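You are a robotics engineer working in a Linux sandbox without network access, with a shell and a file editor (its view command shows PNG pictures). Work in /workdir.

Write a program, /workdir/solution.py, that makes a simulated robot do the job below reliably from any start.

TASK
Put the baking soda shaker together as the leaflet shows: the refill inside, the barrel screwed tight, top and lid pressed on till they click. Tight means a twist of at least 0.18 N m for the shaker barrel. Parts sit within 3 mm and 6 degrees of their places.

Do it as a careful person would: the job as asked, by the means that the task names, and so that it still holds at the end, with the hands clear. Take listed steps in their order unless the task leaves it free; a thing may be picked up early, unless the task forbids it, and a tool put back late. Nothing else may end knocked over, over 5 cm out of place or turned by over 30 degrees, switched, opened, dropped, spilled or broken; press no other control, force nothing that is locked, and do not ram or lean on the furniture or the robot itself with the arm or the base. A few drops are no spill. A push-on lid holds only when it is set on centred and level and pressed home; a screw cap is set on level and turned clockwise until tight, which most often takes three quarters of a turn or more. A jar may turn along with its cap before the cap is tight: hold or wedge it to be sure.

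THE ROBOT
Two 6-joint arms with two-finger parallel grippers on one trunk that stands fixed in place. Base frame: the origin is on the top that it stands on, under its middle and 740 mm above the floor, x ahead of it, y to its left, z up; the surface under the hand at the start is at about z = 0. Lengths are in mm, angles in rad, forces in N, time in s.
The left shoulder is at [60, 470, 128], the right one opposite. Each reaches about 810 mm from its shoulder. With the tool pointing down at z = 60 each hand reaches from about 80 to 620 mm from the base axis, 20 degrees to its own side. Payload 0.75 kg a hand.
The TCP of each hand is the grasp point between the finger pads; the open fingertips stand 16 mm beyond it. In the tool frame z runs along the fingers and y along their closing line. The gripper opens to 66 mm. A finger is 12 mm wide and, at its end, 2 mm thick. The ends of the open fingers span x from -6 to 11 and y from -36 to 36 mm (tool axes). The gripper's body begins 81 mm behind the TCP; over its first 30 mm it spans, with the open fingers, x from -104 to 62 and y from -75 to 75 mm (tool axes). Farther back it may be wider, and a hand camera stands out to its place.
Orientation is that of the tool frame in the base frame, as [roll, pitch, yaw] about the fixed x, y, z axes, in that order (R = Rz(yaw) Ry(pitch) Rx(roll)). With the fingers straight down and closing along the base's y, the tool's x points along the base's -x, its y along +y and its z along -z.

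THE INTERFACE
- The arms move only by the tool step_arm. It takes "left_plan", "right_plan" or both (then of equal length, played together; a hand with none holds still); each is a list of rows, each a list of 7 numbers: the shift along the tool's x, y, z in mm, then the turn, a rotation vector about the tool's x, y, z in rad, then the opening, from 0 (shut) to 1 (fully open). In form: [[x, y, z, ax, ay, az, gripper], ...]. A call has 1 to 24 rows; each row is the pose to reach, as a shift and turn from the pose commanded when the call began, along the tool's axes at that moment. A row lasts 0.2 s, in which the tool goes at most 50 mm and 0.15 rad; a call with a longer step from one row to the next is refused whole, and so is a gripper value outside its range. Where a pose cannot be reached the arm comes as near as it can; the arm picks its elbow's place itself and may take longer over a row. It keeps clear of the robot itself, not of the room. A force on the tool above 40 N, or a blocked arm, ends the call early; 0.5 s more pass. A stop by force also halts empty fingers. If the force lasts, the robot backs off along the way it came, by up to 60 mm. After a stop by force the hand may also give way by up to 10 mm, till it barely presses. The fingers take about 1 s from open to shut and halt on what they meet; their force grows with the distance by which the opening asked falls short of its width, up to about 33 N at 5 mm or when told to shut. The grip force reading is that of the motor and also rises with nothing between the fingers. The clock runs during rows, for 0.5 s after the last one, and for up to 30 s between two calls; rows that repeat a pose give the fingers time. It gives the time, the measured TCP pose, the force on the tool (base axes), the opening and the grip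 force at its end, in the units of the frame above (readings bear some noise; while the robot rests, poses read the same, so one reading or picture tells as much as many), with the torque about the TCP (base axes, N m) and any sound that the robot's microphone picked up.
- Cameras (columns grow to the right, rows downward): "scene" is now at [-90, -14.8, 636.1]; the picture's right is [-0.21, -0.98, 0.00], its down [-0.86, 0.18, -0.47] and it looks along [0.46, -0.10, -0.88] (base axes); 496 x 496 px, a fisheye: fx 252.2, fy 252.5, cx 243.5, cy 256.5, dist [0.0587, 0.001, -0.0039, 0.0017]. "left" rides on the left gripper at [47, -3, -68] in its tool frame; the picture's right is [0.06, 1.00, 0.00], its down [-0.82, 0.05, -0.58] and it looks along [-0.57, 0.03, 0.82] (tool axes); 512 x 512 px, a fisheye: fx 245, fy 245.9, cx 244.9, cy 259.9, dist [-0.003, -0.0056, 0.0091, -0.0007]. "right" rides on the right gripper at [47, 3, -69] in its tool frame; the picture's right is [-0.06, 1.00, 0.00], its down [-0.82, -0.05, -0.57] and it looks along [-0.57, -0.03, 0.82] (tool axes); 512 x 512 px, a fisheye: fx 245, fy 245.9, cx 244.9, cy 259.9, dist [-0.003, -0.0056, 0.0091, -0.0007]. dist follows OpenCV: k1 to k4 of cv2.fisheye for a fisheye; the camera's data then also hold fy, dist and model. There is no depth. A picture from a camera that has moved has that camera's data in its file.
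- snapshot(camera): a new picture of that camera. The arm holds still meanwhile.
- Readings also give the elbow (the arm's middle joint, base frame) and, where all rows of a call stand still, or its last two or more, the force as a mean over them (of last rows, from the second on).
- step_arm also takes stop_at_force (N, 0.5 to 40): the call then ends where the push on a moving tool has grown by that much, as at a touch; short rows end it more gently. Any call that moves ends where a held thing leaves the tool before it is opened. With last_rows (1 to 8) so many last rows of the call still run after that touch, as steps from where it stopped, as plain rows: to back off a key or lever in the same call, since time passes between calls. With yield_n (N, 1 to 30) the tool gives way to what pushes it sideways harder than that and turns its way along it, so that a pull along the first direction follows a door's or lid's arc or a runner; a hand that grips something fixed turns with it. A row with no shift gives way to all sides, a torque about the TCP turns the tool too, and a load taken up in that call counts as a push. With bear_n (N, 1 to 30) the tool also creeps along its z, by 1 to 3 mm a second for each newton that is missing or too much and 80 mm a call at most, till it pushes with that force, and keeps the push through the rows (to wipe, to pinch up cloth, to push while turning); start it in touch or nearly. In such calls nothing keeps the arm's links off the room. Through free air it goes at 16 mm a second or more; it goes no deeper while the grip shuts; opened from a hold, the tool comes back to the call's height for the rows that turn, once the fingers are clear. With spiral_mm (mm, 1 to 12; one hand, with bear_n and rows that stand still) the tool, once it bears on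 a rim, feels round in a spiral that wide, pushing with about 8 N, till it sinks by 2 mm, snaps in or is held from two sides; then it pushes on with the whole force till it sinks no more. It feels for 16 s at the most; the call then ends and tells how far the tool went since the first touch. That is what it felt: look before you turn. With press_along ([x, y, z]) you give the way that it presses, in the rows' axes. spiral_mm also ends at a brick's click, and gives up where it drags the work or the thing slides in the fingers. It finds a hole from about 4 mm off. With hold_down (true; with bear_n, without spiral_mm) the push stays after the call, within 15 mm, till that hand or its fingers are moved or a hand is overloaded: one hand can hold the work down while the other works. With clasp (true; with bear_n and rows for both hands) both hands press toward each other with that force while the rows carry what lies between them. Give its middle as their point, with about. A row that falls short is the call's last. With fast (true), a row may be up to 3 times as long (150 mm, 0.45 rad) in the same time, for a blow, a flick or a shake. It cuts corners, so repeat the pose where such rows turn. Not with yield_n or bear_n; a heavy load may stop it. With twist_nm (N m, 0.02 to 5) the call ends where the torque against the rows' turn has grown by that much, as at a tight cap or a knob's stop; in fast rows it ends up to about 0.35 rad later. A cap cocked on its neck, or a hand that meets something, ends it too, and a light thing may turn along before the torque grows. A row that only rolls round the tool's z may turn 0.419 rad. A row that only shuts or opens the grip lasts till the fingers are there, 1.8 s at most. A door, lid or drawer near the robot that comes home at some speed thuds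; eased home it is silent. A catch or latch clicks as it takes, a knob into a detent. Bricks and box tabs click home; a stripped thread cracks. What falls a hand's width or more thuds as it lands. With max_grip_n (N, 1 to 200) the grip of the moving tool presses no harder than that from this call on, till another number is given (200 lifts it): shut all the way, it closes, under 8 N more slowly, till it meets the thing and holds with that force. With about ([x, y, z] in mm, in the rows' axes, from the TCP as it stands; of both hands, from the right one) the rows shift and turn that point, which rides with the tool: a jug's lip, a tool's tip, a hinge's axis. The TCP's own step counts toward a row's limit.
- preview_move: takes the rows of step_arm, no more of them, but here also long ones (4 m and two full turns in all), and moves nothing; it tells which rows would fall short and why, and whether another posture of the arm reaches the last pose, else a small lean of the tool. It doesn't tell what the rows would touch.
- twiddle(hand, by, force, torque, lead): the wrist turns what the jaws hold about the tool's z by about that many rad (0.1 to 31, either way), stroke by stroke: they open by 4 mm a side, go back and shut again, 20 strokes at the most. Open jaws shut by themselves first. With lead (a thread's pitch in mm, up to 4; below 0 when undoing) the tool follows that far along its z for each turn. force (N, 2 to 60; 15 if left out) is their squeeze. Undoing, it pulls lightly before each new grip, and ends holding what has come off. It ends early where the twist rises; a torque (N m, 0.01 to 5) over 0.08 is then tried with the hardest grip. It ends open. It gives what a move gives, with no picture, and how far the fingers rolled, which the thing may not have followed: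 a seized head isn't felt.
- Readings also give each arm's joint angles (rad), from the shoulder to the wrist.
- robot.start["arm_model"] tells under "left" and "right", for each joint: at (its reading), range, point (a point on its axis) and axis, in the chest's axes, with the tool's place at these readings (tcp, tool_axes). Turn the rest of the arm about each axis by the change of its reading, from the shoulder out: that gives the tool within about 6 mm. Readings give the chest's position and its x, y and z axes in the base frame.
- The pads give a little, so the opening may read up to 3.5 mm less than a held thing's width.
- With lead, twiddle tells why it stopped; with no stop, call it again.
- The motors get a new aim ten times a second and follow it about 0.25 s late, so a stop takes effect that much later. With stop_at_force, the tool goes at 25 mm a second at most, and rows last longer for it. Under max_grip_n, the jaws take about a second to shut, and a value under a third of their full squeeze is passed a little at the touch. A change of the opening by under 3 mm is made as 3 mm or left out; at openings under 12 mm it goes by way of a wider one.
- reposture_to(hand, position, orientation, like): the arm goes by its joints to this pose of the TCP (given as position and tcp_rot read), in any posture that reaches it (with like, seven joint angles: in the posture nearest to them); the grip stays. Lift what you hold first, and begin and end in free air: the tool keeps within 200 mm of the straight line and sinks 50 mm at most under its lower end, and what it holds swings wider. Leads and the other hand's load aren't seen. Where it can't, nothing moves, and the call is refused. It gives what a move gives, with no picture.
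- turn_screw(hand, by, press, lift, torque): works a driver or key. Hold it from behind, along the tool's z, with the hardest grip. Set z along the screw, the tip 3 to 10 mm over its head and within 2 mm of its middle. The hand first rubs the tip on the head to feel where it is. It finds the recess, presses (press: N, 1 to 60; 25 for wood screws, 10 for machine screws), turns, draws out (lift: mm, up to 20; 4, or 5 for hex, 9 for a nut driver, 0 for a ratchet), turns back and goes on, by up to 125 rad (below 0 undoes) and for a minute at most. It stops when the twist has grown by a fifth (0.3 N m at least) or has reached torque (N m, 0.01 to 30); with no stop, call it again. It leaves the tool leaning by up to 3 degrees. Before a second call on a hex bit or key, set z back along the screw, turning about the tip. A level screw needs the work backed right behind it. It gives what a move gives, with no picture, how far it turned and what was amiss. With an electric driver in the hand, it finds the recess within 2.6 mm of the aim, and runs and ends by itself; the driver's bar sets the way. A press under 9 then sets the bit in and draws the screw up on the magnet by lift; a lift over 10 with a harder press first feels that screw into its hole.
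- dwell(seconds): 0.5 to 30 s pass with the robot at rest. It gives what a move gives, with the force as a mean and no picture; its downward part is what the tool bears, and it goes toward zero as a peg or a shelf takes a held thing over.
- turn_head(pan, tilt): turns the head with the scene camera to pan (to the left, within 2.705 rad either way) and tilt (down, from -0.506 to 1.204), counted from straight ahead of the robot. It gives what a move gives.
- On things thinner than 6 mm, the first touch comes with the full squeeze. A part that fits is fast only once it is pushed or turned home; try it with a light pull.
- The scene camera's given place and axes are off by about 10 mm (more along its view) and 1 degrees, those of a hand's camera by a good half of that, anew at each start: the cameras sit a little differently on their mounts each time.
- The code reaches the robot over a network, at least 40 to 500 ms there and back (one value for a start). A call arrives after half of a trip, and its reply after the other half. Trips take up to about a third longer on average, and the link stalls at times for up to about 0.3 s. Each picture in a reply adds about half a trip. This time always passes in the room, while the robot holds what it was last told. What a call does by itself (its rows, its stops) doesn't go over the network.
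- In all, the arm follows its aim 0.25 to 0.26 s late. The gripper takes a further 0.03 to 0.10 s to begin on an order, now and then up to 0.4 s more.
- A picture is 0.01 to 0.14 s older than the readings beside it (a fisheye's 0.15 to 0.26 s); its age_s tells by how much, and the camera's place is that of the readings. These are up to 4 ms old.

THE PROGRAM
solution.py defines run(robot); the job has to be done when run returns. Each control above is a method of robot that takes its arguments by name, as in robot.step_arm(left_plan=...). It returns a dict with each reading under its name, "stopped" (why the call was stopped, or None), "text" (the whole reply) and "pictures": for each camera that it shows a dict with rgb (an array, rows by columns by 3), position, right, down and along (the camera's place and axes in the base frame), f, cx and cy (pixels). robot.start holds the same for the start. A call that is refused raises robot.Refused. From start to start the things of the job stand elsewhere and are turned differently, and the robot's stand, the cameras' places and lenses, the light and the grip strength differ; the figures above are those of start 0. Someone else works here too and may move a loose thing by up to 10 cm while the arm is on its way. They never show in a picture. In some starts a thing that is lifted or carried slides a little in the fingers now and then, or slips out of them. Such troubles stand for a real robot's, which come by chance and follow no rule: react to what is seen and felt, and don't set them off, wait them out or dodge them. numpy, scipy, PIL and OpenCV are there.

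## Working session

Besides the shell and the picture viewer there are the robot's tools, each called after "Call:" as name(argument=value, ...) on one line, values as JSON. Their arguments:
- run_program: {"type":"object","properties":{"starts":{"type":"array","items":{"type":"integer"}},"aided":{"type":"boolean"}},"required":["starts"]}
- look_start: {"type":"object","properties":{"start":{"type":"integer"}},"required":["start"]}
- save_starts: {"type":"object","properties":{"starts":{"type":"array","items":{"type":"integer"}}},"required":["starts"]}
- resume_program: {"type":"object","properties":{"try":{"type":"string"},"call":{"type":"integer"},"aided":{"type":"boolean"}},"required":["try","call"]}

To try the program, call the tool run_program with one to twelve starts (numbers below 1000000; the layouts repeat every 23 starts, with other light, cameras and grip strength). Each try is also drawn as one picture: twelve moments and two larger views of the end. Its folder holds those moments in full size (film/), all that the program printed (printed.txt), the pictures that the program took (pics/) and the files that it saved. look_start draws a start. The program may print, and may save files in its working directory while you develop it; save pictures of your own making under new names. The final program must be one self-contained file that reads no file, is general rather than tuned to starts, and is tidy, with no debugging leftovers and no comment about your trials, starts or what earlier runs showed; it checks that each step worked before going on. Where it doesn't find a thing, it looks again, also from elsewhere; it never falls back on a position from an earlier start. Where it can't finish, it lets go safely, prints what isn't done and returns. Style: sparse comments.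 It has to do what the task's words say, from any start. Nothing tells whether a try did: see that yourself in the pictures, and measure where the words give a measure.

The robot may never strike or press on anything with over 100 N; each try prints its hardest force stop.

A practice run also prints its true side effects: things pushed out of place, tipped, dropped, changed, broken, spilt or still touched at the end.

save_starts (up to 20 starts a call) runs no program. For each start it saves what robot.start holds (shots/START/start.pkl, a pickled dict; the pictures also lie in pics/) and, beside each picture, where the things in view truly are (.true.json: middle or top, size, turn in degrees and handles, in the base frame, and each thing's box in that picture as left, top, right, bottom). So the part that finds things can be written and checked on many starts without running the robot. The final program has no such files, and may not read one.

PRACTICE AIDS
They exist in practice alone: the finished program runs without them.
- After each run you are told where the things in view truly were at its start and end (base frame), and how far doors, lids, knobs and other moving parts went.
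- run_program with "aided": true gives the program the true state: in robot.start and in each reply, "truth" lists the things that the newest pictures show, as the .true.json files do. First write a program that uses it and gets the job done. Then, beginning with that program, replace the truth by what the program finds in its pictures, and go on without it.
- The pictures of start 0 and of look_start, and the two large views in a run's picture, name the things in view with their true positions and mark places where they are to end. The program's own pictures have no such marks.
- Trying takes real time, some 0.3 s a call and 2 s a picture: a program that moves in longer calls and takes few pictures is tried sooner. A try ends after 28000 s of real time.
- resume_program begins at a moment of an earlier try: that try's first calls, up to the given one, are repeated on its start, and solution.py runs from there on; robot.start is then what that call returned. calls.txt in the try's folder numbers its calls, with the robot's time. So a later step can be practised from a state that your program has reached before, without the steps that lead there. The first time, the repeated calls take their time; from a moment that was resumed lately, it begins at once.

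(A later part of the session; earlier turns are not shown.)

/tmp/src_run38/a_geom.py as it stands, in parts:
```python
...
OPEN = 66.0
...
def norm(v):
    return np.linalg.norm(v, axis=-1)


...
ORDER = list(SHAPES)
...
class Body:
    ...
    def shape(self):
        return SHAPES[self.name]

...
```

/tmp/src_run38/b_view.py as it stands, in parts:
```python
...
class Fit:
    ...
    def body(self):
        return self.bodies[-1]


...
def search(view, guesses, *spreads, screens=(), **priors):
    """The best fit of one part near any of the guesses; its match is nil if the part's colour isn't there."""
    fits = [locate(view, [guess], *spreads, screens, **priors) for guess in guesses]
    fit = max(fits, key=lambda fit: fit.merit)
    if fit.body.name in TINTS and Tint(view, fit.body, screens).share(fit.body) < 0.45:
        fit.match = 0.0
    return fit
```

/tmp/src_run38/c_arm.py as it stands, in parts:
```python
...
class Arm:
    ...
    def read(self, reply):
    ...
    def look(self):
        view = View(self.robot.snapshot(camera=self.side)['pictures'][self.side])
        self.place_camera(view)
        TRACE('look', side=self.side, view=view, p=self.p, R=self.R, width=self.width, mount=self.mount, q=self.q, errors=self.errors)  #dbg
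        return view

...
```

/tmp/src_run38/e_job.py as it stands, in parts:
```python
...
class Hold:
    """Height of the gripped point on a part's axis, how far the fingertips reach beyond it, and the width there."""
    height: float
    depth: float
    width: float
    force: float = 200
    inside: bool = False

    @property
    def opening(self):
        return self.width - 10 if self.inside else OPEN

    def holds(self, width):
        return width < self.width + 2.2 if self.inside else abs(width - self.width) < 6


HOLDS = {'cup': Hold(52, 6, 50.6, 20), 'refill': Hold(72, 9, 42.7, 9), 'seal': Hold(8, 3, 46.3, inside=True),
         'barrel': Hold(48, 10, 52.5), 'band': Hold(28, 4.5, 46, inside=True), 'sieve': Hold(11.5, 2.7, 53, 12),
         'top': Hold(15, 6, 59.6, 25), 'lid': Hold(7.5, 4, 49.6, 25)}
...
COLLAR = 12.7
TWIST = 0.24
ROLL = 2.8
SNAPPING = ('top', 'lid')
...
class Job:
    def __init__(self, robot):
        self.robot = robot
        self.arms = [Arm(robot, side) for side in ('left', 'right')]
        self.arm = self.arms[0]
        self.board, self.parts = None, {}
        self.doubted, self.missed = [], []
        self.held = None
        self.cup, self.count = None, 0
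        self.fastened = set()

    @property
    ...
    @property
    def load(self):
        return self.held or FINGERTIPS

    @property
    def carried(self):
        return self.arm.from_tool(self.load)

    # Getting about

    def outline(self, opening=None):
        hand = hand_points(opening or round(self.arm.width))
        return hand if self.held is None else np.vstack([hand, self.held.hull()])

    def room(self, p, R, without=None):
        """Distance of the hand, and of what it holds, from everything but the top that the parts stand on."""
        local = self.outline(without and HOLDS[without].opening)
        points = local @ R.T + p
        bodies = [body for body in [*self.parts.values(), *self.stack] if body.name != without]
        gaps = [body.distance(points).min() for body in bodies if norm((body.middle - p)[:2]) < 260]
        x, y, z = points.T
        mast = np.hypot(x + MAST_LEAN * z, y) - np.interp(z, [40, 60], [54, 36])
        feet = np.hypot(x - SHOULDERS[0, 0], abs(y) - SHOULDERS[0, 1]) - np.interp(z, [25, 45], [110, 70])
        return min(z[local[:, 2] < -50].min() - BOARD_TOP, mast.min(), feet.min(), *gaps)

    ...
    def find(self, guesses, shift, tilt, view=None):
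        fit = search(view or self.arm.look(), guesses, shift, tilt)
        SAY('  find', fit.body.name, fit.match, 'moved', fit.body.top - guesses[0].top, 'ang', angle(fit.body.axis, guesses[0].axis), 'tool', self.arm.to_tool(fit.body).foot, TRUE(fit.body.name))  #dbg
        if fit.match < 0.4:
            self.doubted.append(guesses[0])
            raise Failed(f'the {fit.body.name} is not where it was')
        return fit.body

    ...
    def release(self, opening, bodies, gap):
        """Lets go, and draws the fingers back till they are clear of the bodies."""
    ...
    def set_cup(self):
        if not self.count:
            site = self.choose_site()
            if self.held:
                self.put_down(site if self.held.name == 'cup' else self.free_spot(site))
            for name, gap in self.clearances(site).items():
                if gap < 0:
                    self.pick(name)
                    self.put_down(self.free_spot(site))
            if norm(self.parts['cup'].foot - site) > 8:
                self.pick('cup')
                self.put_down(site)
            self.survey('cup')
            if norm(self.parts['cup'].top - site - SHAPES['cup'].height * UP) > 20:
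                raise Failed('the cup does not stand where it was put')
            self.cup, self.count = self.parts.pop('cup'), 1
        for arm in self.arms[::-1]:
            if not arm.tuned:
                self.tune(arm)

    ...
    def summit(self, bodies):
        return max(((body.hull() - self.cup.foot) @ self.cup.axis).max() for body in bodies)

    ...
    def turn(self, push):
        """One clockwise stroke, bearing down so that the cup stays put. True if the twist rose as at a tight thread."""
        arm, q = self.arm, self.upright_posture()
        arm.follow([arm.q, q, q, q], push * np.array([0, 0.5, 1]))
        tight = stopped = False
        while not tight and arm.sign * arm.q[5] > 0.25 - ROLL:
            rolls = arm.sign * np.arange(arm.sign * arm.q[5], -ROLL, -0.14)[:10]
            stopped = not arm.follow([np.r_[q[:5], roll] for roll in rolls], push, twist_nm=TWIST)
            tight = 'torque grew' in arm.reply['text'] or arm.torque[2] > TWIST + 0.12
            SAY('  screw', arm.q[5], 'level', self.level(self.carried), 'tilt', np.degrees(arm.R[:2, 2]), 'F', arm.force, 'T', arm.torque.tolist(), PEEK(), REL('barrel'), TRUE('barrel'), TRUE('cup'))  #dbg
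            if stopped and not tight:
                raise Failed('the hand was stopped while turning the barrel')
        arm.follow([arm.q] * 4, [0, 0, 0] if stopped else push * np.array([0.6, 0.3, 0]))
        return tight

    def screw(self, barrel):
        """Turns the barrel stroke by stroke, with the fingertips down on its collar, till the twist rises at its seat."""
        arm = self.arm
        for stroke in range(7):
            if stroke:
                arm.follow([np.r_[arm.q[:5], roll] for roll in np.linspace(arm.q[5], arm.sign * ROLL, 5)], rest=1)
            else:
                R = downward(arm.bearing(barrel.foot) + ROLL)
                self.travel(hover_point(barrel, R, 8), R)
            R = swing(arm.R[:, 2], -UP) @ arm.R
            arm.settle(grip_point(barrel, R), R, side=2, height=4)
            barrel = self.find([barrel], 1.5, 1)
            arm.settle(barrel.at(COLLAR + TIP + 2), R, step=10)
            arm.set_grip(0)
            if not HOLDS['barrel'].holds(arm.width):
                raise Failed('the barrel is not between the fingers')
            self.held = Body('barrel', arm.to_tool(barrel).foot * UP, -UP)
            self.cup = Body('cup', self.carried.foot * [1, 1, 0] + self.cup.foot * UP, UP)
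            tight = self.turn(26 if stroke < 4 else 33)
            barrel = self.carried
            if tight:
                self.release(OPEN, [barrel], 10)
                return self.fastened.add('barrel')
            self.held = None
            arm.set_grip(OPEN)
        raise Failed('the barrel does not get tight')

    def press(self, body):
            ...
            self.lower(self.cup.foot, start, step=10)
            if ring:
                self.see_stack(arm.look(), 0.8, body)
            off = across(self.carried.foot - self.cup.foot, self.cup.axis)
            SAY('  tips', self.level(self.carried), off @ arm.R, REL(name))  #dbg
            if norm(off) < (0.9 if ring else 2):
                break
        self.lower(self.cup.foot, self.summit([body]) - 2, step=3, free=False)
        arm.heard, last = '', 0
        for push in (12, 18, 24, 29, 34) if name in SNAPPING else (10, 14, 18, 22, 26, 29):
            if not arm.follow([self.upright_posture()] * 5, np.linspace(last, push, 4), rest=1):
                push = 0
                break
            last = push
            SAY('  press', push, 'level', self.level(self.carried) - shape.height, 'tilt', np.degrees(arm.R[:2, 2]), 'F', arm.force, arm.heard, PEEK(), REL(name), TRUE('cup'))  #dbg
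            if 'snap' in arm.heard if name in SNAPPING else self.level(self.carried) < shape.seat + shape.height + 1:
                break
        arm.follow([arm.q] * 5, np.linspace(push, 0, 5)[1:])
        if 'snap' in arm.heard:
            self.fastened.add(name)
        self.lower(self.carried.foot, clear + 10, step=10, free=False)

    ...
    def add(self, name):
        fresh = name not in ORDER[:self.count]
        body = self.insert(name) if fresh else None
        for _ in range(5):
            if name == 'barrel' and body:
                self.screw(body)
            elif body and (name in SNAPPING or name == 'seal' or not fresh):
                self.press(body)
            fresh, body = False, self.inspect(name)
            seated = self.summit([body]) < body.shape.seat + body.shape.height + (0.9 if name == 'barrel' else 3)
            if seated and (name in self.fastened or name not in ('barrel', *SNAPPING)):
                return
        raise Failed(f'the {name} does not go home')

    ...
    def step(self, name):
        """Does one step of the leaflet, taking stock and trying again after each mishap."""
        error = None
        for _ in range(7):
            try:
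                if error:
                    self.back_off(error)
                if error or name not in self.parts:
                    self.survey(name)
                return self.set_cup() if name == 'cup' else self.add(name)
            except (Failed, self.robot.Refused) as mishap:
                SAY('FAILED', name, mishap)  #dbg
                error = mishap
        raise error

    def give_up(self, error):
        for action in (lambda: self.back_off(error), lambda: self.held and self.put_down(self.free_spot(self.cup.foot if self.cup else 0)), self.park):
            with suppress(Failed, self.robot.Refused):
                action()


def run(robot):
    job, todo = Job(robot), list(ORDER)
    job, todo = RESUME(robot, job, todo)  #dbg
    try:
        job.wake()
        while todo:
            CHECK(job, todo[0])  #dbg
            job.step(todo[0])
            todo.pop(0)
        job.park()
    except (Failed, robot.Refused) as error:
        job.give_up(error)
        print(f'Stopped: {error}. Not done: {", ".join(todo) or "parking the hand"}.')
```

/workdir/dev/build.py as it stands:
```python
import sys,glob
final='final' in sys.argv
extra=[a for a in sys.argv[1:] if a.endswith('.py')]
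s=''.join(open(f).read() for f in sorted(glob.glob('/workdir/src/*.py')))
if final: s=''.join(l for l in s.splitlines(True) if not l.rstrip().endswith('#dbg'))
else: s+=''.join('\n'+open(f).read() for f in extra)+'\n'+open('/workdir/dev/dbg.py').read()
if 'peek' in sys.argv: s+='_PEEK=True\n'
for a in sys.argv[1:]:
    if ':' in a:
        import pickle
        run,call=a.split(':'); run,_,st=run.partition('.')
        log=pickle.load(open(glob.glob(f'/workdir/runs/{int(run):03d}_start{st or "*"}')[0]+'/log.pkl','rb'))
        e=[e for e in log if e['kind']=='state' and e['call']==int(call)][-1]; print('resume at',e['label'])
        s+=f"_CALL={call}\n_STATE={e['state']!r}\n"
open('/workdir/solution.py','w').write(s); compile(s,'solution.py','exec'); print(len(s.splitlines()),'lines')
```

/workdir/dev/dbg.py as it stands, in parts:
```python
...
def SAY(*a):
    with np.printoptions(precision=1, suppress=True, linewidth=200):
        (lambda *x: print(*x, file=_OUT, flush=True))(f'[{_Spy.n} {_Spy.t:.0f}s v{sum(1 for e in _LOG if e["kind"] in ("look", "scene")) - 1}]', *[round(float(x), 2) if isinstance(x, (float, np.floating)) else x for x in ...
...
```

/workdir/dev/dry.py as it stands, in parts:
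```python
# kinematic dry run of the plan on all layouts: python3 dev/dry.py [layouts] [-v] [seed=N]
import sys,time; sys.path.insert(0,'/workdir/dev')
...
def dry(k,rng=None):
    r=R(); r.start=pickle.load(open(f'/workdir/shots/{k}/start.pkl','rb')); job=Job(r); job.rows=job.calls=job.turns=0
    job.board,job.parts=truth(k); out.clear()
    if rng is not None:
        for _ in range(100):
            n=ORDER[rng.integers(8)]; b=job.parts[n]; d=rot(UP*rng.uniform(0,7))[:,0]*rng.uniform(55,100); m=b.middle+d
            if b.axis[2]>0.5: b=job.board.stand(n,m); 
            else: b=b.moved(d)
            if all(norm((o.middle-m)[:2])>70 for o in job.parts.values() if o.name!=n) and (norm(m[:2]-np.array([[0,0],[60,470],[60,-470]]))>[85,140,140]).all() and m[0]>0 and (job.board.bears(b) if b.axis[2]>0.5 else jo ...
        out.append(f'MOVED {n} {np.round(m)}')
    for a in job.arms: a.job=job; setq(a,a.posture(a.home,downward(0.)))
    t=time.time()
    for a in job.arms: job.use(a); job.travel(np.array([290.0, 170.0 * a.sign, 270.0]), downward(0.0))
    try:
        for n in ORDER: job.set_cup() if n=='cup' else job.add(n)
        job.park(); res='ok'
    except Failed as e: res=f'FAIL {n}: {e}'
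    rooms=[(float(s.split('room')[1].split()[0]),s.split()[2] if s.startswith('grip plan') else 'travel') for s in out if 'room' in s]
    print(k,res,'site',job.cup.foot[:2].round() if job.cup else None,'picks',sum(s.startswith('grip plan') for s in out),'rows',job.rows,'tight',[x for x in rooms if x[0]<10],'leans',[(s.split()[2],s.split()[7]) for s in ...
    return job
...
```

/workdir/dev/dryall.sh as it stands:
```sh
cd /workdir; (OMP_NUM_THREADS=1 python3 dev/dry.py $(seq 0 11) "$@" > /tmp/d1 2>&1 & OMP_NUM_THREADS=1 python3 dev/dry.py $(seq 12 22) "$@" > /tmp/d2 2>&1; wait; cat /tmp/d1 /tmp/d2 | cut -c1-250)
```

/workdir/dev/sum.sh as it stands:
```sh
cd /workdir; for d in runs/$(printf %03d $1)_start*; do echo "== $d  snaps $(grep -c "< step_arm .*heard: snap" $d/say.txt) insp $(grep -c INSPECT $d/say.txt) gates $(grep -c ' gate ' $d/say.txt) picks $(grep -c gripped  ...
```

```bash
cd /workdir && python3 - <<'E'
p='src/e_job.py'; s=open(p).read()
def rep(a,b,n=1):
    global s
    assert s.count(a)==n,(a,s.count(a)); s=s.replace(a,b)
rep("TWIST = 0.24","TWIST = 0.21")
rep("arm.torque[2] > TWIST + 0.12","arm.torque[2] > TWIST + 0.1")
rep("'seal': Hold(8, 3, 46.3, inside=True)","'seal': Hold(8, 2.3, 46.3, inside=True)")
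rep("'band': Hold(28, 4.5, 46, inside=True)","'band': Hold(28, 4, 46, inside=True)")
rep("np.interp(z, [40, 60], [54, 36])","np.interp(z, [40, 60], [56, 45])")
rep("""        fit = search(view or self.arm.look(), guesses, shift, tilt)
""","""        screens = [body for body in self.stack if body.name != guesses[0].name]
        fit = search(view or self.arm.look(), guesses, shift, tilt, screens=screens)
""")
rep("""        self.cup, self.count = None, 0
        self.fastened = set()
""","""        self.cup, self.site, self.count = None, None, 0
        self.tight = False
""")
rep("""    # Getting about
""","""    @property
    def snapped(self):
        return any('snap' in arm.heard for arm in self.arms)

    # Getting about
""")
rep("""                self.release(OPEN, [barrel], 10)
                return self.fastened.add('barrel')
""","""                self.tight = True
                return self.release(OPEN, [barrel], 10)
""")
rep("""        arm.heard, last = '', 0
        for push in (12, 18, 24, 29, 34) if name in SNAPPING else (10, 14, 18, 22, 26, 29):
""","""        last = 0
        for push in (12, 18, 24, 29, 34, 38, 42) if name in SNAPPING else (10, 14, 18, 22, 26, 29, 32):
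""")
rep("if 'snap' in arm.heard if name in SNAPPING else","if self.snapped if name in SNAPPING else")
rep("""        if 'snap' in arm.heard:
            self.fastened.add(name)
""","")
rep("""            seated = self.summit([body]) < body.shape.seat + body.shape.height + (0.9 if name == 'barrel' else 3)
            if seated and (name in self.fastened or name not in ('barrel', *SNAPPING)):
                return
""","""            proud = self.summit([body]) - body.shape.seat - body.shape.height
            if name == 'barrel':
                done = proud < 0.9 and self.tight
            elif name in SNAPPING:
                done = proud < 4.5 and self.snapped
            else:
                done = proud < (4.5 if name == 'seal' else 3)
            if done:
                return
""")
rep("""            self.cup, self.count = self.parts.pop('cup'), 1
""","""            self.cup, self.count = self.parts.pop('cup'), 1
            self.site = self.cup.foot
""")
rep("""        error = None
        for _ in range(7):
""","""        error = None
        for arm in self.arms:
            arm.heard = ''
        for _ in range(7):
""")
rep("""                return self.set_cup() if name == 'cup' else self.add(name)
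            except (Failed, self.robot.Refused) as mishap:
""","""                if self.count == 1 and norm(self.cup.foot - self.site) > 25:
                    self.parts['cup'], self.cup, self.count = self.cup, None, 0
                self.set_cup()
                if name != 'cup':
                    self.add(name)
                return
            except (Failed, ValueError, self.robot.Refused) as mishap:
""")
rep("""                if error or name not in self.parts:
""","""                if error or name not in self.parts:
""")
rep("""            with suppress(Failed, self.robot.Refused):
                action()""","""            with suppress(Failed, ValueError, self.robot.Refused):
                action()""")
rep("except (Failed, robot.Refused) as error:","except (Failed, ValueError, robot.Refused) as error:")
rep("SAY('FAILED', name, mishap)  #dbg","SAY('FAILED', name, repr(mishap))  #dbg")
open(p,'w').write(s)
p='dev/dry.py'; s=open(p).read()
rep("for n in ORDER: job.set_cup() if n=='cup' else job.add(n)","for n in ORDER: job.set_cup() if n=='cup' else job.add(n)")
open(p,'w').write(s)
E
grep -n "def survey" -A14 src/e_job.py | head -20; bash dev/dryall.sh | grep -v "tight \[\] leans \[\]"
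```

```text
196:    def survey(self, wanted):
197-        """Looks over the table, from more places if needed, till the cup and the wanted part are found."""
198-        names = [name for name in ['cup', *ORDER[max(self.count, 1):]] if self.held is None or name != self.held.name]
199-        found = {}
200-        for view in self.overviews():
201-            found = Survey(view, self.board).find(names, max(self.count, 1), self.doubted) | found
202-            SAY('survey', *[f'{n}{np.round(b.middle)}t{angle(b.axis, UP):.0f} {TRUE(n)}' for n, b in found.items()])  #dbg
203-            missing = [name for name in names if name in ('cup', wanted) and name not in found]
204-            if not missing:
205-                self.parts = found
206-                self.cup = found.pop('cup') if self.count else None
207-                return
208-        raise Failed(f'the {wanted} or the cup is nowhere to be seen')
209-
210-    def find(self, guesses, shift, tilt, view=None):
1 ok site [250.   1.] picks 10 rows 1305 tight [] leans [('lid', '17.2')] [] 12s
5 ok site [250.  -0.] picks 10 rows 1296 tight [] leans [('refill', '54.4')] [] 12s
7 ok site [210.   1.] picks 10 rows 1363 tight [] leans [('band', '17.2')] [] 10s
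9 ok site [210.   1.] picks 10 rows 1295 tight [(5.2, 'barrel')] leans [] [] 12s
12 ok site [290.  -0.] picks 10 rows 1281 tight [] leans [('refill', '54.4')] [] 11s
17 ok site [260.  -0.] picks 9 rows 1231 tight [] leans [('sieve', '17.2')] [] 11s
20 ok site [290.  -0.] picks 10 rows 1300 tight [(9.4, 'refill')] leans [('refill', '63.0')] [] 10s
```

```bash
cd /workdir && python3 dev/build.py
```

```text
1641 lines
```

Call:
run_program(starts=[69,71,72,73,75,77,79,80,82,83,85,87], aided=true)

```text
start 69: the program ran to its end; ended at 605 s after 450 calls; force stops 0; side effects: none; picture: runs/039_start69/film.png
truly, at the start (base frame, mm): shaker cup middle [171.0, 228.0, 38.0], turned 101.0 degrees; baking soda refill middle [218.0, -161.0, 50.0], turned 105.0 degrees; shaker seal middle [297.0, 363.0, 13.0], turned 167.0 degrees; grip band middle [147.0, -49.0, 20.0], turned 49.0 degrees; lump sieve middle [314.0, 83.0, 17.0], turned 38.0 degrees; shaker barrel middle [130.0, 107.0, 29.0], turned -39.0 degrees; sprinkler top middle [225.0, -271.0, 25.0], turned 156.0 degrees; shaker lid middle [142.0, -140.0, 11.0], turned -18.0 degrees
truly, at the end (base frame, mm): shaker cup middle [213.0, 9.0, 38.0], turned 17.0 degrees; baking soda refill middle [213.0, 9.0, 55.0], turned 5.0 degrees; shaker seal middle [212.0, 10.0, 53.0], turned -144.0 degrees; grip band middle [212.0, 9.0, 84.0], turned 36.0 degrees; lump sieve middle [213.0, 10.0, 115.0], turned 123.0 degrees; shaker barrel middle [213.0, 9.0, 86.0], turned -19.0 degrees; sprinkler top middle [213.0, 9.0, 119.0], turned 74.0 degrees; shaker lid middle [213.0, 9.0, 133.0], turned -43.0 degrees
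real 839 cpu 83

start 71: the program ran to its end; ended at 534 s after 405 calls; force stops 0; side effects: none; picture: runs/039_start71/film.png
truly, at the start (base frame, mm): shaker cup middle [146.0, 59.0, 35.0], turned -55.0 degrees; baking soda refill middle [210.0, 314.0, 50.0], turned -78.0 degrees; shaker seal middle [197.0, 150.0, 13.0], turned 106.0 degrees; grip band middle [268.0, 39.0, 23.0], turned -75.0 degrees; lump sieve middle [160.0, -163.0, 15.0], turned -95.0 degrees; shaker barrel middle [302.0, 147.0, 38.0], turned 10.0 degrees; sprinkler top middle [248.0, -339.0, 25.0], turned 61.0 degrees; shaker lid middle [306.0, -118.0, 15.0], turned 23.0 degrees; shaker board middle [370.0, 30.0, 5.0], turned -90.0 degrees; shaker leaflet middle [678.0, -4.0, 133.0], turned -90.0 degrees
truly, at the end (base frame, mm): shaker cup middle [208.0, 1.0, 38.0], turned -142.0 degrees; baking soda refill middle [207.0, 1.0, 55.0], turned -14.0 degrees; shaker seal middle [208.0, 2.0, 53.0], turned -166.0 degrees; grip band middle [208.0, 2.0, 84.0], turned 18.0 degrees; lump sieve middle [208.0, 1.0, 115.0], turned -130.0 degrees; shaker barrel middle [208.0, 1.0, 86.0], turned 77.0 degrees; sprinkler top middle [208.0, 1.0, 119.0], turned -5.0 degrees; shaker lid middle [208.0, 1.0, 133.0], turned -65.0 degrees
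real 805 cpu 78

start 72: the program ran to its end; ended at 625 s after 408 calls; force stops 0; side effects: none; picture: runs/039_start72/film.png
truly, at the start (base frame, mm): shaker cup middle [167.0, 25.0, 38.0], turned 63.0 degrees; baking soda refill middle [201.0, 297.0, 50.0], turned -173.0 degrees; shaker seal middle [289.0, 154.0, 13.0], turned -13.0 degrees; grip band middle [312.0, -413.0, 22.0], turned -92.0 degrees; lump sieve middle [299.0, -84.0, 17.0], turned -2.0 degrees; shaker barrel middle [192.0, 148.0, 38.0], turned -34.0 degrees; sprinkler top middle [203.0, -320.0, 25.0], turned -117.0 degrees; shaker lid middle [269.0, -229.0, 15.0], turned -14.0 degrees; shaker board middle [354.0, -6.0, 5.0], turned -89.0 degrees; shaker leaflet middle [680.0, -82.0, 133.0], turned -90.0 degrees
truly, at the end (base frame, mm): shaker cup middle [198.0, 11.0, 38.0], turned 50.0 degrees; baking soda refill middle [198.0, 10.0, 55.0], turned -112.0 degrees; shaker seal middle [198.0, 12.0, 53.0], turned 100.0 degrees; grip band middle [199.0, 11.0, 84.0], turned -30.0 degrees; lump sieve middle [198.0, 11.0, 115.0], turned -87.0 degrees; shaker barrel middle [198.0, 11.0, 86.0], turned 42.0 degrees; sprinkler top middle [198.0, 11.0, 119.0], turned 165.0 degrees; shaker lid middle [198.0, 11.0, 133.0], turned -92.0 degrees
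real 833 cpu 81

start 73: the program ran to its end; ended at 595 s after 395 calls; force stops 0; side effects: none; picture: runs/039_start73/film.png
truly, at the start (base frame, mm): shaker cup middle [303.0, 27.0, 38.0], turned 103.0 degrees; baking soda refill middle [169.0, 335.0, 50.0], turned -80.0 degrees; shaker seal middle [310.0, 398.0, 13.0], turned -132.0 degrees; grip band middle [286.0, -215.0, 23.0], turned -22.0 degrees; lump sieve middle [185.0, -293.0, 17.0], turned -16.0 degrees; shaker barrel middle [66.0, 146.0, 29.0], turned 170.0 degrees; sprinkler top middle [309.0, -126.0, 25.0], turned -76.0 degrees; shaker lid middle [158.0, -206.0, 15.0], turned 34.0 degrees; shaker board middle [362.0, 37.0, 5.0], turned -91.0 degrees; shaker leaflet middle [680.0, 29.0, 133.0], turned -91.0 degrees
truly, at the end (base frame, mm): shaker cup middle [208.0, 6.0, 38.0], turned 91.0 degrees; baking soda refill middle [207.0, 6.0, 55.0], turned 4.0 degrees; shaker seal middle [208.0, 6.0, 53.0], turned -89.0 degrees; grip band middle [208.0, 7.0, 84.0], turned -100.0 degrees; lump sieve middle [207.0, 7.0, 115.0], turned -100.0 degrees; shaker barrel middle [208.0, 6.0, 86.0], turned -113.0 degrees; sprinkler top middle [208.0, 6.0, 119.0], turned -162.0 degrees; shaker lid middle [208.0, 6.0, 133.0], turned 4.0 degrees
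real 821 cpu 74

start 75: the program ran to its end; ended at 535 s after 406 calls; force stops 0; side effects: none; picture: runs/039_start75/film.png
truly, at the start (base frame, mm): shaker cup middle [317.0, 341.0, 38.0], turned 94.0 degrees; baking soda refill middle [270.0, 241.0, 50.0], turned -147.0 degrees; shaker seal middle [191.0, 348.0, 13.0], turned -105.0 degrees; grip band middle [217.0, 12.0, 23.0], turned 4.0 degrees; lump sieve middle [293.0, -354.0, 17.0], turned 160.0 degrees; shaker barrel middle [152.0, 254.0, 36.0], turned -176.0 degrees; sprinkler top middle [206.0, -259.0, 25.0], turned -158.0 degrees; shaker lid middle [189.0, -160.0, 15.0], turned -153.0 degrees; shaker board middle [367.0, 42.0, 5.0], turned -90.0 degrees; shaker leaflet middle [677.0, 30.0, 133.0], turned -90.0 degrees
truly, at the end (base frame, mm): shaker cup middle [222.0, 21.0, 38.0], turned -13.0 degrees; baking soda refill middle [223.0, 21.0, 55.0], turned -138.0 degrees; shaker seal middle [223.0, 21.0, 53.0], turned -98.0 degrees; grip band middle [222.0, 20.0, 84.0], turned 103.0 degrees; lump sieve middle [222.0, 22.0, 115.0], turned 32.0 degrees; shaker barrel middle [222.0, 21.0, 86.0], turned -36.0 degrees; sprinkler top middle [222.0, 21.0, 119.0], turned 115.0 degrees; shaker lid middle [222.0, 21.0, 133.0], turned 111.0 degrees
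real 825 cpu 78

start 77: the program ran to its end; ended at 531 s after 377 calls; force stops 0; side effects: none; picture: runs/039_start77/film.png
truly, at the start (base frame, mm): shaker cup middle [286.0, -11.0, 38.0], turned 106.0 degrees; baking soda refill middle [236.0, 195.0, 50.0], turned 55.0 degrees; shaker seal middle [238.0, 300.0, 13.0], turned -13.0 degrees; grip band middle [204.0, -402.0, 23.0], turned -145.0 degrees; lump sieve middle [119.0, -165.0, 8.0], turned 8.0 degrees; shaker barrel middle [139.0, 81.0, 34.0], turned 22.0 degrees; sprinkler top middle [319.0, -413.0, 25.0], turned -34.0 degrees; shaker lid middle [161.0, -51.0, 14.0], turned -123.0 degrees; shaker board middle [370.0, -70.0, 5.0], turned -90.0 degrees; shaker leaflet middle [677.0, -70.0, 133.0], turned -90.0 degrees
truly, at the end (base frame, mm): shaker cup middle [289.0, 8.0, 38.0], turned 88.0 degrees; baking soda refill middle [288.0, 8.0, 55.0], turned 129.0 degrees; shaker seal middle [289.0, 9.0, 53.0], turned 46.0 degrees; grip band middle [289.0, 8.0, 84.0], turned 151.0 degrees; shaker barrel middle [289.0, 8.0, 86.0], turned 31.0 degrees; sprinkler top middle [289.0, 8.0, 119.0], turned -85.0 degrees; shaker lid middle [289.0, 8.0, 133.0], turned -162.0 degrees
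real 766 cpu 73

start 79: the program ran to its end; ended at 723 s after 427 calls; force stops 0; side effects: none; picture: runs/039_start79/film.png
truly, at the start (base frame, mm): shaker cup middle [276.0, -10.0, 38.0], turned -45.0 degrees; baking soda refill middle [168.0, -16.0, 50.0], turned 135.0 degrees; shaker seal middle [312.0, 119.0, 13.0], turned -85.0 degrees; grip band middle [175.0, -325.0, 23.0], turned 161.0 degrees; lump sieve middle [248.0, -146.0, 17.0], turned -109.0 degrees; shaker barrel middle [213.0, 206.0, 38.0], turned -101.0 degrees; sprinkler top middle [155.0, -100.0, 23.0], turned 116.0 degrees; shaker lid middle [317.0, -387.0, 15.0], turned -105.0 degrees; shaker board middle [368.0, -62.0, 5.0], turned -90.0 degrees; shaker leaflet middle [683.0, -85.0, 133.0], turned -91.0 degrees
truly, at the end (base frame, mm): shaker cup middle [268.0, -6.0, 38.0], turned -52.0 degrees; baking soda refill middle [268.0, -5.0, 55.0], turned -94.0 degrees; shaker seal middle [267.0, -5.0, 53.0], turned -58.0 degrees; grip band middle [268.0, -5.0, 84.0], turned 71.0 degrees; lump sieve middle [268.0, -5.0, 115.0], turned -161.0 degrees; shaker barrel middle [268.0, -6.0, 86.0], turned -21.0 degrees; sprinkler top middle [268.0, -6.0, 119.0], turned 85.0 degrees; shaker lid middle [268.0, -6.0, 133.0], turned -148.0 degrees
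real 888 cpu 81

start 80: the program ran to its end; ended at 552 s after 410 calls; force stops 0; side effects: none; picture: runs/039_start80/film.png
truly, at the start (base frame, mm): shaker cup middle [120.0, 55.0, 29.0], turned -51.0 degrees; baking soda refill middle [210.0, 279.0, 50.0], turned 94.0 degrees; shaker seal middle [317.0, 63.0, 13.0], turned 27.0 degrees; grip band middle [304.0, -135.0, 23.0], turned 85.0 degrees; lump sieve middle [253.0, -381.0, 17.0], turned 77.0 degrees; shaker barrel middle [275.0, -48.0, 38.0], turned -80.0 degrees; sprinkler top middle [224.0, -277.0, 25.0], turned 133.0 degrees; shaker lid middle [118.0, -170.0, 6.0], turned 156.0 degrees; shaker board middle [370.0, -20.0, 5.0], turned -90.0 degrees; shaker leaflet middle [677.0, -20.0, 133.0], turned -90.0 degrees
truly, at the end (base frame, mm): shaker cup middle [204.0, 30.0, 38.0], turned -120.0 degrees; baking soda refill middle [204.0, 31.0, 55.0], turned 173.0 degrees; shaker seal middle [204.0, 31.0, 53.0], turned 110.0 degrees; grip band middle [204.0, 30.0, 84.0], turned 6.0 degrees; lump sieve middle [204.0, 30.0, 115.0], turned 27.0 degrees; shaker barrel middle [204.0, 30.0, 86.0], turned 177.0 degrees; sprinkler top middle [204.0, 30.0, 119.0], turned 53.0 degrees; shaker lid middle [204.0, 30.0, 133.0], turned 128.0 degrees
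real 832 cpu 83

start 82: the program ran to its end; ended at 702 s after 464 calls; force stops 0; side effects: none; picture: runs/039_start82/film.png
truly, at the start (base frame, mm): shaker cup middle [137.0, 156.0, 34.0], turned 2.0 degrees; baking soda refill middle [215.0, 370.0, 50.0], turned -179.0 degrees; shaker seal middle [251.0, 240.0, 13.0], turned 112.0 degrees; grip band middle [112.0, 55.0, 14.0], turned 138.0 degrees; lump sieve middle [156.0, -179.0, 14.0], turned 80.0 degrees; shaker barrel middle [150.0, 260.0, 35.0], turned 169.0 degrees; sprinkler top middle [211.0, -293.0, 25.0], turned 142.0 degrees; shaker lid middle [299.0, -3.0, 15.0], turned -142.0 degrees; shaker board middle [370.0, 30.0, 5.0], turned -90.0 degrees; shaker leaflet middle [677.0, 30.0, 133.0], turned -90.0 degrees
truly, at the end (base frame, mm): shaker cup middle [247.0, -6.0, 38.0], turned 102.0 degrees; baking soda refill middle [246.0, -6.0, 55.0], turned -117.0 degrees; shaker seal middle [247.0, -5.0, 53.0], turned -170.0 degrees; grip band middle [247.0, -7.0, 84.0], turned -16.0 degrees; shaker barrel middle [247.0, -6.0, 86.0], turned 13.0 degrees; sprinkler top middle [247.0, -6.0, 119.0], turned 57.0 degrees; shaker lid middle [247.0, -6.0, 133.0], turned 129.0 degrees
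real 897 cpu 89

start 83: the program ran to its end; ended at 426 s after 295 calls; force stops 0; side effects: sh seal is still touched; picture: runs/039_start83/film.png
truly, at the start (base frame, mm): shaker cup middle [140.0, -233.0, 34.0], turned 19.0 degrees; baking soda refill middle [303.0, 105.0, 50.0], turned 51.0 degrees; shaker seal middle [306.0, 300.0, 13.0], turned 27.0 degrees; grip band middle [275.0, -363.0, 23.0], turned -64.0 degrees; lump sieve middle [190.0, 50.0, 17.0], turned 137.0 degrees; shaker barrel middle [150.0, 143.0, 35.0], turned -4.0 degrees; sprinkler top middle [249.0, -243.0, 25.0], turned -105.0 degrees; shaker lid middle [252.0, -104.0, 15.0], turned -154.0 degrees; shaker board middle [370.0, 30.0, 5.0], turned -90.0 degrees; shaker leaflet middle [680.0, 47.0, 133.0], turned -90.0 degrees
truly, at the end (base frame, mm): shaker cup middle [210.0, 10.0, 38.0], turned 89.0 degrees; baking soda refill middle [210.0, 10.0, 55.0], turned 139.0 degrees; shaker seal middle [290.0, 462.0, 208.0], turned 60.0 degrees; grip band middle [275.0, -363.0, 23.0], turned -64.0 degrees; lump sieve middle [244.0, 202.0, 17.0], turned -173.0 degrees; shaker barrel middle [150.0, 143.0, 35.0], turned -4.0 degrees; sprinkler top middle [249.0, -243.0, 25.0], turned -105.0 degrees; shaker lid middle [252.0, -104.0, 15.0], turned -154.0 degrees
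Stopped: the seal or the cup is nowhere to be seen. Not done: seal, barrel, band, sieve, top, lid.
real 620 cpu 96

start 85: the program ran to its end; ended at 598 s after 445 calls; force stops 0; side effects: none; picture: runs/039_start85/film.png
truly, at the start (base frame, mm): shaker cup middle [220.0, -106.0, 38.0], turned 123.0 degrees; baking soda refill middle [318.0, -165.0, 50.0], turned 141.0 degrees; shaker seal middle [239.0, 242.0, 13.0], turned -96.0 degrees; grip band middle [230.0, -200.0, 23.0], turned -90.0 degrees; lump sieve middle [20.0, -143.0, 8.0], turned 169.0 degrees; shaker barrel middle [152.0, 153.0, 36.0], turned -51.0 degrees; sprinkler top middle [263.0, -291.0, 25.0], turned 75.0 degrees; shaker lid middle [177.0, 45.0, 15.0], turned 154.0 degrees; shaker board middle [370.0, -70.0, 5.0], turned -90.0 degrees; shaker leaflet middle [677.0, -70.0, 133.0], turned -90.0 degrees
truly, at the end (base frame, mm): shaker cup middle [213.0, 5.0, 38.0], turned 170.0 degrees; shaker seal middle [212.0, 6.0, 53.0], turned -16.0 degrees; grip band middle [212.0, 6.0, 84.0], turned -178.0 degrees; shaker barrel middle [213.0, 5.0, 86.0], turned -18.0 degrees; sprinkler top middle [213.0, 5.0, 119.0], turned 3.0 degrees; shaker lid middle [213.0, 5.0, 133.0], turned -141.0 degrees
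real 819 cpu 84

start 87: the program ran to its end; ended at 881 s after 564 calls; force stops 0; side effects: none; picture: runs/039_start87/film.png
truly, at the start (base frame, mm): shaker cup middle [222.0, 163.0, 38.0], turned 91.0 degrees; baking soda refill middle [168.0, 19.0, 50.0], turned 116.0 degrees; shaker seal middle [313.0, 143.0, 13.0], turned 119.0 degrees; grip band middle [284.0, -58.0, 23.0], turned 113.0 degrees; lump sieve middle [302.0, -148.0, 17.0], turned 133.0 degrees; shaker barrel middle [146.0, 246.0, 36.0], turned -86.0 degrees; sprinkler top middle [304.0, -329.0, 25.0], turned -77.0 degrees; shaker lid middle [53.0, -125.0, 6.0], turned 11.0 degrees; shaker board middle [360.0, 38.0, 5.0], turned -91.0 degrees; shaker leaflet middle [677.0, 30.0, 133.0], turned -90.0 degrees
truly, at the end (base frame, mm): shaker cup middle [293.0, 3.0, 38.0], turned 54.0 degrees; baking soda refill middle [294.0, 3.0, 55.0], turned -139.0 degrees; shaker seal middle [294.0, 4.0, 53.0], turned 155.0 degrees; grip band middle [293.0, 4.0, 84.0], turned 12.0 degrees; lump sieve middle [293.0, 3.0, 115.0], turned 63.0 degrees; shaker barrel middle [293.0, 3.0, 86.0], turned -55.0 degrees; sprinkler top middle [293.0, 3.0, 119.0], turned -146.0 degrees; shaker lid middle [293.0, 3.0, 133.0], turned -51.0 degrees
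real 1083 cpu 91
```

```bash
cd /workdir; cp -r src /tmp/src_run39; bash dev/sum.sh 39
```

```text
== runs/039_start69  snaps 2 insp 7 gates 21 picks 9 twiststop 1
[398 532s v101] FAILED lid Failed('the lid is not where it was')
== runs/039_start71  snaps 2 insp 7 gates 21 picks 9 twiststop 1
== runs/039_start72  snaps 2 insp 7 gates 26 picks 9 twiststop 1
[122 186s v39] FAILED seal Dropped('the seal is no longer in the fingers')
== runs/039_start73  snaps 2 insp 8 gates 21 picks 8 twiststop 1
== runs/039_start75  snaps 2 insp 7 gates 21 picks 9 twiststop 0
== runs/039_start77  snaps 2 insp 7 gates 22 picks 8 twiststop 1
== runs/039_start79  snaps 2 insp 8 gates 20 picks 9 twiststop 1
[130 222s v38] FAILED seal Dropped('the seal is no longer in the fingers')
[167 276s v49] FAILED seal Dropped('the seal is no longer in the fingers')
== runs/039_start80  snaps 2 insp 7 gates 23 picks 8 twiststop 1
== runs/039_start82  snaps 2 insp 8 gates 20 picks 10 twiststop 1
[69 100s v15] FAILED cup Failed('the cup is not where it was')
== runs/039_start83  snaps 0 insp 1 gates 2 picks 4 twiststop 0
[116 154s v35] FAILED refill Failed('the refill is not where it was')
[177 230s v53] FAILED seal Dropped('the seal is no longer in the fingers')
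[191 253s v57] FAILED seal Failed('the seal is not where it was')
[211 285s v62] FAILED seal Failed('the seal or the cup is nowhere to be seen')
[231 318s v67] FAILED seal Failed('the seal or the cup is nowhere to be seen')
[251 351s v72] FAILED seal Failed('the seal or the cup is nowhere to be seen')
[271 384s v77] FAILED seal Failed('the seal or the cup is nowhere to be seen')
[291 418s v82] FAILED seal Failed('the seal or the cup is nowhere to be seen')
== runs/039_start85  snaps 2 insp 7 gates 20 picks 11 twiststop 1
[44 50s v10]   < step_arm ['stopped in row 4 (right hand): the held thing left the tool; the commanded pose is now the measured one']
[44 50s v10] FAILED cup Dropped('it slipped out of the fingers')
[322 428s v85]   < step_arm ['stopped in row 4 (right hand): the held thing left the tool; the commanded pose is now the measured one']
[322 428s v85] FAILED sieve Dropped('it slipped out of the fingers')
== runs/039_start87  snaps 2 insp 13 gates 21 picks 9 twiststop 1
[278 421s v66] FAILED seal Failed('the shaker is not where it was')
```

```bash
cd /workdir && awk '/CHECK seal/{f=1} f' runs/039_start83/say.txt | cut -c1-190 | head -75
```

```text
[159 208s v47] CHECK seal
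[159 208s v47] grip plan seal left room 55.61 lean 0.0 q [ 0.6  0.   2.2 -0.   0.9 -0. ]
[159 208s v47] travel left [308.7 297.3  68. ] room 25.76 z 121.42 7
[162 213s v48]   find seal 0.73 moved [ 1.2  1.6 -1. ] ang 1.56 tool [ 2.7  5.5 59.6] T(306,300,13 t0 y27)
[164 215s v49]   find seal 0.76 moved [-0.1 -0.2 -0.2] ang 0.34 tool [ 3.1  0.5 33.1] T(306,300,13 t0 y27)
[168 218s v50]   find seal 0.77 moved [ 0.  -0.1  0. ] ang 0.49 tool [ 1.9 -0.9 30. ] T(306,300,13 t0 y27)
[170 219s v51]   find seal 0.79 moved [ 0.1 -0.  -0.1] ang 0.5 tool [ 1.5 -0.9 22.6] T(306,300,13 t0 y27)
[170 219s v51]   miss [-0.5 -0.9  0.9]
[171 221s v51] gripped seal 47.5 0.0
[173 223s v52]   held seal 0.64 foot [ 5.1  0.8 21.5] axis [ 0.5 -0. ] w 47.5
[173 223s v52] CHECK holding seal
[173 223s v52] travel left [257.6  37.4 129.7] room 33.66 z 150.0 17
[177 230s v53]   held seal 0.47 foot [ 5.3  1.2 21.8] axis [ 0.5 -0. ] w 48.5
[177 230s v53] FAILED seal Dropped('the seal is no longer in the fingers')
[179 234s v53] travel left [300. 470. 230.] room 37.34 z 127.93 17
[184 241s v54] survey cup[211.  10.  38.]t0 T(210,10,38 t0 y89) barrel[150. 144.  35.]t13 T(150,143,35 t14 y-4) band[ 275. -362.   23.]t0 T(275,-363,23 t0 y-64) sieve[245. 204.  16.]t0 T(244
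[186 244s v55] survey cup[211.  10.  38.]t0 T(210,10,38 t0 y89) barrel[150. 144.  35.]t13 T(150,143,35 t14 y-4) band[ 275. -362.   23.]t0 T(275,-363,23 t0 y-64) sieve[245. 204.  16.]t0 T(244
[188 248s v56] survey cup[211.  10.  38.]t0 T(210,10,38 t0 y89) seal[474. 662.   4.]t0 T(290,462,206 t12 y61) barrel[150. 144.  35.]t13 T(150,143,35 t14 y-4) band[ 275. -362.   23.]t0 T(275,
[188 248s v56] grip plan seal left room 64.7 lean 0.0 q [-0.4  0.5  1.6 -0.   1.1 -0. ]
[188 248s v56] travel left [475.5 663.1  59. ] room 34.0 z 230.29 8
[191 253s v57]   find seal 0.32 moved [ 0.4 -8.  16.3] ang 6.89 tool [ 5.1 -7.4 42.9] T(469,653,38 t13 y86)
[191 253s v57] FAILED seal Failed('the seal is not where it was')
[193 256s v57] travel left [300. 470. 230.] room 43.61 z 68.81 8
[198 261s v58] survey cup[209.  10.  38.]t0 T(210,10,38 t0 y89) barrel[149. 143.  35.]t12 T(150,143,35 t14 y-4) band[ 278. -365.   23.]t0 T(275,-363,23 t0 y-64) sieve[245. 203.  16.]t0 T(244
[200 265s v59] survey cup[209.  10.  38.]t0 T(210,10,38 t0 y89) barrel[149. 143.  35.]t12 T(150,143,35 t14 y-4) band[ 278. -365.   23.]t0 T(275,-363,23 t0 y-64) sieve[245. 203.  16.]t0 T(244
[202 269s v60] survey cup[209.  10.  38.]t0 T(210,10,38 t0 y89) barrel[149. 143.  35.]t12 T(150,143,35 t14 y-4) band[ 278. -365.   23.]t0 T(275,-363,23 t0 y-64) sieve[245. 203.  16.]t0 T(244
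[202 269s v60] travel left [290. 170. 270.] room 92.34 z 230.53 10
[205 275s v61] survey cup[209.  10.  38.]t0 T(210,10,38 t0 y89) sieve[245. 203.  16.]t0 T(244,202,17 t0 y-173) lid[ 252. -103.   15.]t0 T(252,-104,15 t0 y-154) barrel[149. 143.  35.]t12 T(15
[205 275s v61] travel left [300. 470. 230.] room 93.11 z 270.29 10
[208 281s v61] travel right [ 290. -170.  270.] room 94.09 z 231.5 10
[211 285s v62] survey cup[209.  10.  38.]t0 T(210,10,38 t0 y89) barrel[149. 143.  35.]t12 T(150,143,35 t14 y-4) band[ 278. -365.   23.]t0 T(275,-363,23 t0 y-64) sieve[245. 203.  16.]t0 T(244
[211 285s v62] FAILED seal Failed('the seal or the cup is nowhere to be seen')
[212 288s v62] travel right [ 300. -470.  230.] room 92.94 z 270.24 10
[217 294s v63] survey cup[209.   9.  38.]t0 T(210,10,38 t0 y89) barrel[150. 143.  35.]t13 T(150,143,35 t14 y-4) band[ 277. -365.   23.]t0 T(275,-363,23 t0 y-64) sieve[246. 202.  16.]t0 T(244
[219 298s v64] survey cup[209.   9.  38.]t0 T(210,10,38 t0 y89) barrel[150. 143.  35.]t13 T(150,143,35 t14 y-4) band[ 277. -365.   23.]t0 T(275,-363,23 t0 y-64) sieve[246. 202.  16.]t0 T(244
[221 301s v65] survey cup[209.   9.  38.]t0 T(210,10,38 t0 y89) barrel[150. 143.  35.]t13 T(150,143,35 t14 y-4) band[ 277. -365.   23.]t0 T(275,-363,23 t0 y-64) sieve[246. 202.  16.]t0 T(244
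[222 304s v65] travel left [290. 170. 270.] room 94.34 z 230.04 10
[225 308s v66] survey cup[209.   9.  38.]t0 T(210,10,38 t0 y89) barrel[150. 143.  35.]t13 T(150,143,35 t14 y-4) sieve[246. 202.  16.]t0 T(244,202,17 t0 y-173) lid[ 252. -104.   15.]t0 T(252,
[225 308s v66] travel left [300. 470. 230.] room 93.23 z 271.59 10
[228 314s v66] travel right [ 290. -170.  270.] room 92.8 z 230.53 10
[231 318s v67] survey barrel[150. 143.  35.]t13 T(150,143,35 t14 y-4) band[ 277. -365.   23.]t0 T(275,-363,23 t0 y-64) sieve[246. 202.  16.]t0 T(244,202,17 t0 y-173) top[ 250. -243.   24.]t0
[231 318s v67] FAILED seal Failed('the seal or the cup is nowhere to be seen')
[232 321s v67] travel right [ 300. -470.  230.] room 93.2 z 269.49 10
[237 327s v68] survey cup[209.  10.  38.]t0 T(210,10,38 t0 y89) barrel[149. 143.  35.]t13 T(150,143,35 t14 y-4) band[ 275. -365.   23.]t0 T(275,-363,23 t0 y-64) sieve[245. 203.  16.]t0 T(244
[239 331s v69] survey cup[209.  10.  38.]t0 T(210,10,38 t0 y89) barrel[149. 143.  35.]t13 T(150,143,35 t14 y-4) band[ 275. -365.   23.]t0 T(275,-363,23 t0 y-64) sieve[245. 203.  16.]t0 T(244
[241 334s v70] survey cup[209.  10.  38.]t0 T(210,10,38 t0 y89) barrel[149. 143.  35.]t13 T(150,143,35 t14 y-4) band[ 275. -365.   23.]t0 T(275,-363,23 t0 y-64) sieve[245. 203.  16.]t0 T(244
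[242 337s v70] travel left [290. 170. 270.] room 91.49 z 229.57 10
[245 340s v71] survey cup[209.  10.  38.]t0 T(210,10,38 t0 y89) sieve[245. 203.  16.]t0 T(244,202,17 t0 y-173) lid[ 253. -103.   15.]t0 T(252,-104,15 t0 y-154) barrel[149. 143.  35.]t13 T(15
[245 340s v71] travel left [300. 470. 230.] room 93.07 z 268.01 10
[248 347s v71] travel right [ 290. -170.  270.] room 92.77 z 230.94 10
[251 351s v72] survey barrel[149. 143.  35.]t13 T(150,143,35 t14 y-4) band[ 275. -365.   23.]t0 T(275,-363,23 t0 y-64) sieve[245. 203.  16.]t0 T(244,202,17 t0 y-173) top[ 248. -244.   24.]t0
[251 351s v72] FAILED seal Failed('the seal or the cup is nowhere to be seen')
[252 354s v72] travel right [ 300. -470.  230.] room 93.02 z 268.85 10
[257 360s v73] survey cup[209.  10.  38.]t0 T(210,10,38 t0 y89) barrel[150. 143.  35.]t13 T(150,143,35 t14 y-4) band[ 278. -365.   23.]t0 T(275,-363,23 t0 y-64) sieve[246. 202.  16.]t0 T(244
[259 364s v74] survey cup[209.  10.  38.]t0 T(210,10,38 t0 y89) barrel[150. 143.  35.]t13 T(150,143,35 t14 y-4) band[ 278. -365.   23.]t0 T(275,-363,23 t0 y-64) sieve[246. 202.  16.]t0 T(244
[261 367s v75] survey cup[209.  10.  38.]t0 T(210,10,38 t0 y89) barrel[150. 143.  35.]t13 T(150,143,35 t14 y-4) band[ 278. -365.   23.]t0 T(275,-363,23 t0 y-64) sieve[246. 202.  16.]t0 T(244
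[262 370s v75] travel left [290. 170. 270.] room 92.88 z 229.74 10
[265 374s v76] survey cup[209.  10.  38.]t0 T(210,10,38 t0 y89) sieve[246. 202.  16.]t0 T(244,202,17 t0 y-173) lid[ 253. -104.   15.]t0 T(252,-104,15 t0 y-154) barrel[150. 143.  35.]t13 T(15
[265 374s v76] travel left [300. 470. 230.] room 93.17 z 270.3 10
[268 381s v76] travel right [ 290. -170.  270.] room 92.47 z 230.44 10
[271 384s v77] survey barrel[150. 143.  35.]t13 T(150,143,35 t14 y-4) band[ 278. -365.   23.]t0 T(275,-363,23 t0 y-64) sieve[246. 202.  16.]t0 T(244,202,17 t0 y-173) top[ 251. -243.   24.]t0
[271 384s v77] FAILED seal Failed('the seal or the cup is nowhere to be seen')
[272 387s v77] travel right [ 300. -470.  230.] room 92.99 z 268.35 10
[277 393s v78] survey cup[209.  10.  38.]t0 T(210,10,38 t0 y89) barrel[150. 143.  35.]t13 T(150,143,35 t14 y-4) band[ 278. -365.   23.]t0 T(275,-363,23 t0 y-64) sieve[246. 203.  16.]t0 T(244
[279 398s v79] survey cup[209.  10.  38.]t0 T(210,10,38 t0 y89) barrel[150. 143.  35.]t13 T(150,143,35 t14 y-4) band[ 278. -365.   23.]t0 T(275,-363,23 t0 y-64) sieve[246. 203.  16.]t0 T(244
[281 401s v80] survey cup[209.  10.  38.]t0 T(210,10,38 t0 y89) barrel[150. 143.  35.]t13 T(150,143,35 t14 y-4) band[ 278. -365.   23.]t0 T(275,-363,23 t0 y-64) sieve[246. 203.  16.]t0 T(244
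[282 404s v80] travel left [290. 170. 270.] room 92.83 z 228.54 10
[285 408s v81] survey cup[209.  10.  38.]t0 T(210,10,38 t0 y89) sieve[246. 203.  16.]t0 T(244,202,17 t0 y-173) lid[ 253. -103.   15.]t0 T(252,-104,15 t0 y-154) barrel[150. 143.  35.]t13 T(15
[285 408s v81] travel left [300. 470. 230.] room 93.03 z 270.03 10
[288 415s v81] travel right [ 290. -170.  270.] room 92.65 z 230.89 10
[291 418s v82] survey barrel[150. 143.  35.]t13 T(150,143,35 t14 y-4) band[ 278. -365.   23.]t0 T(275,-363,23 t0 y-64) sieve[246. 203.  16.]t0 T(244,202,17 t0 y-173) top[ 251. -243.   24.]t0
[291 418s v82] FAILED seal Failed('the seal or the cup is nowhere to be seen')
[292 422s v82] travel right [ 300. -470.  230.] room 93.02 z 268.63 10
```

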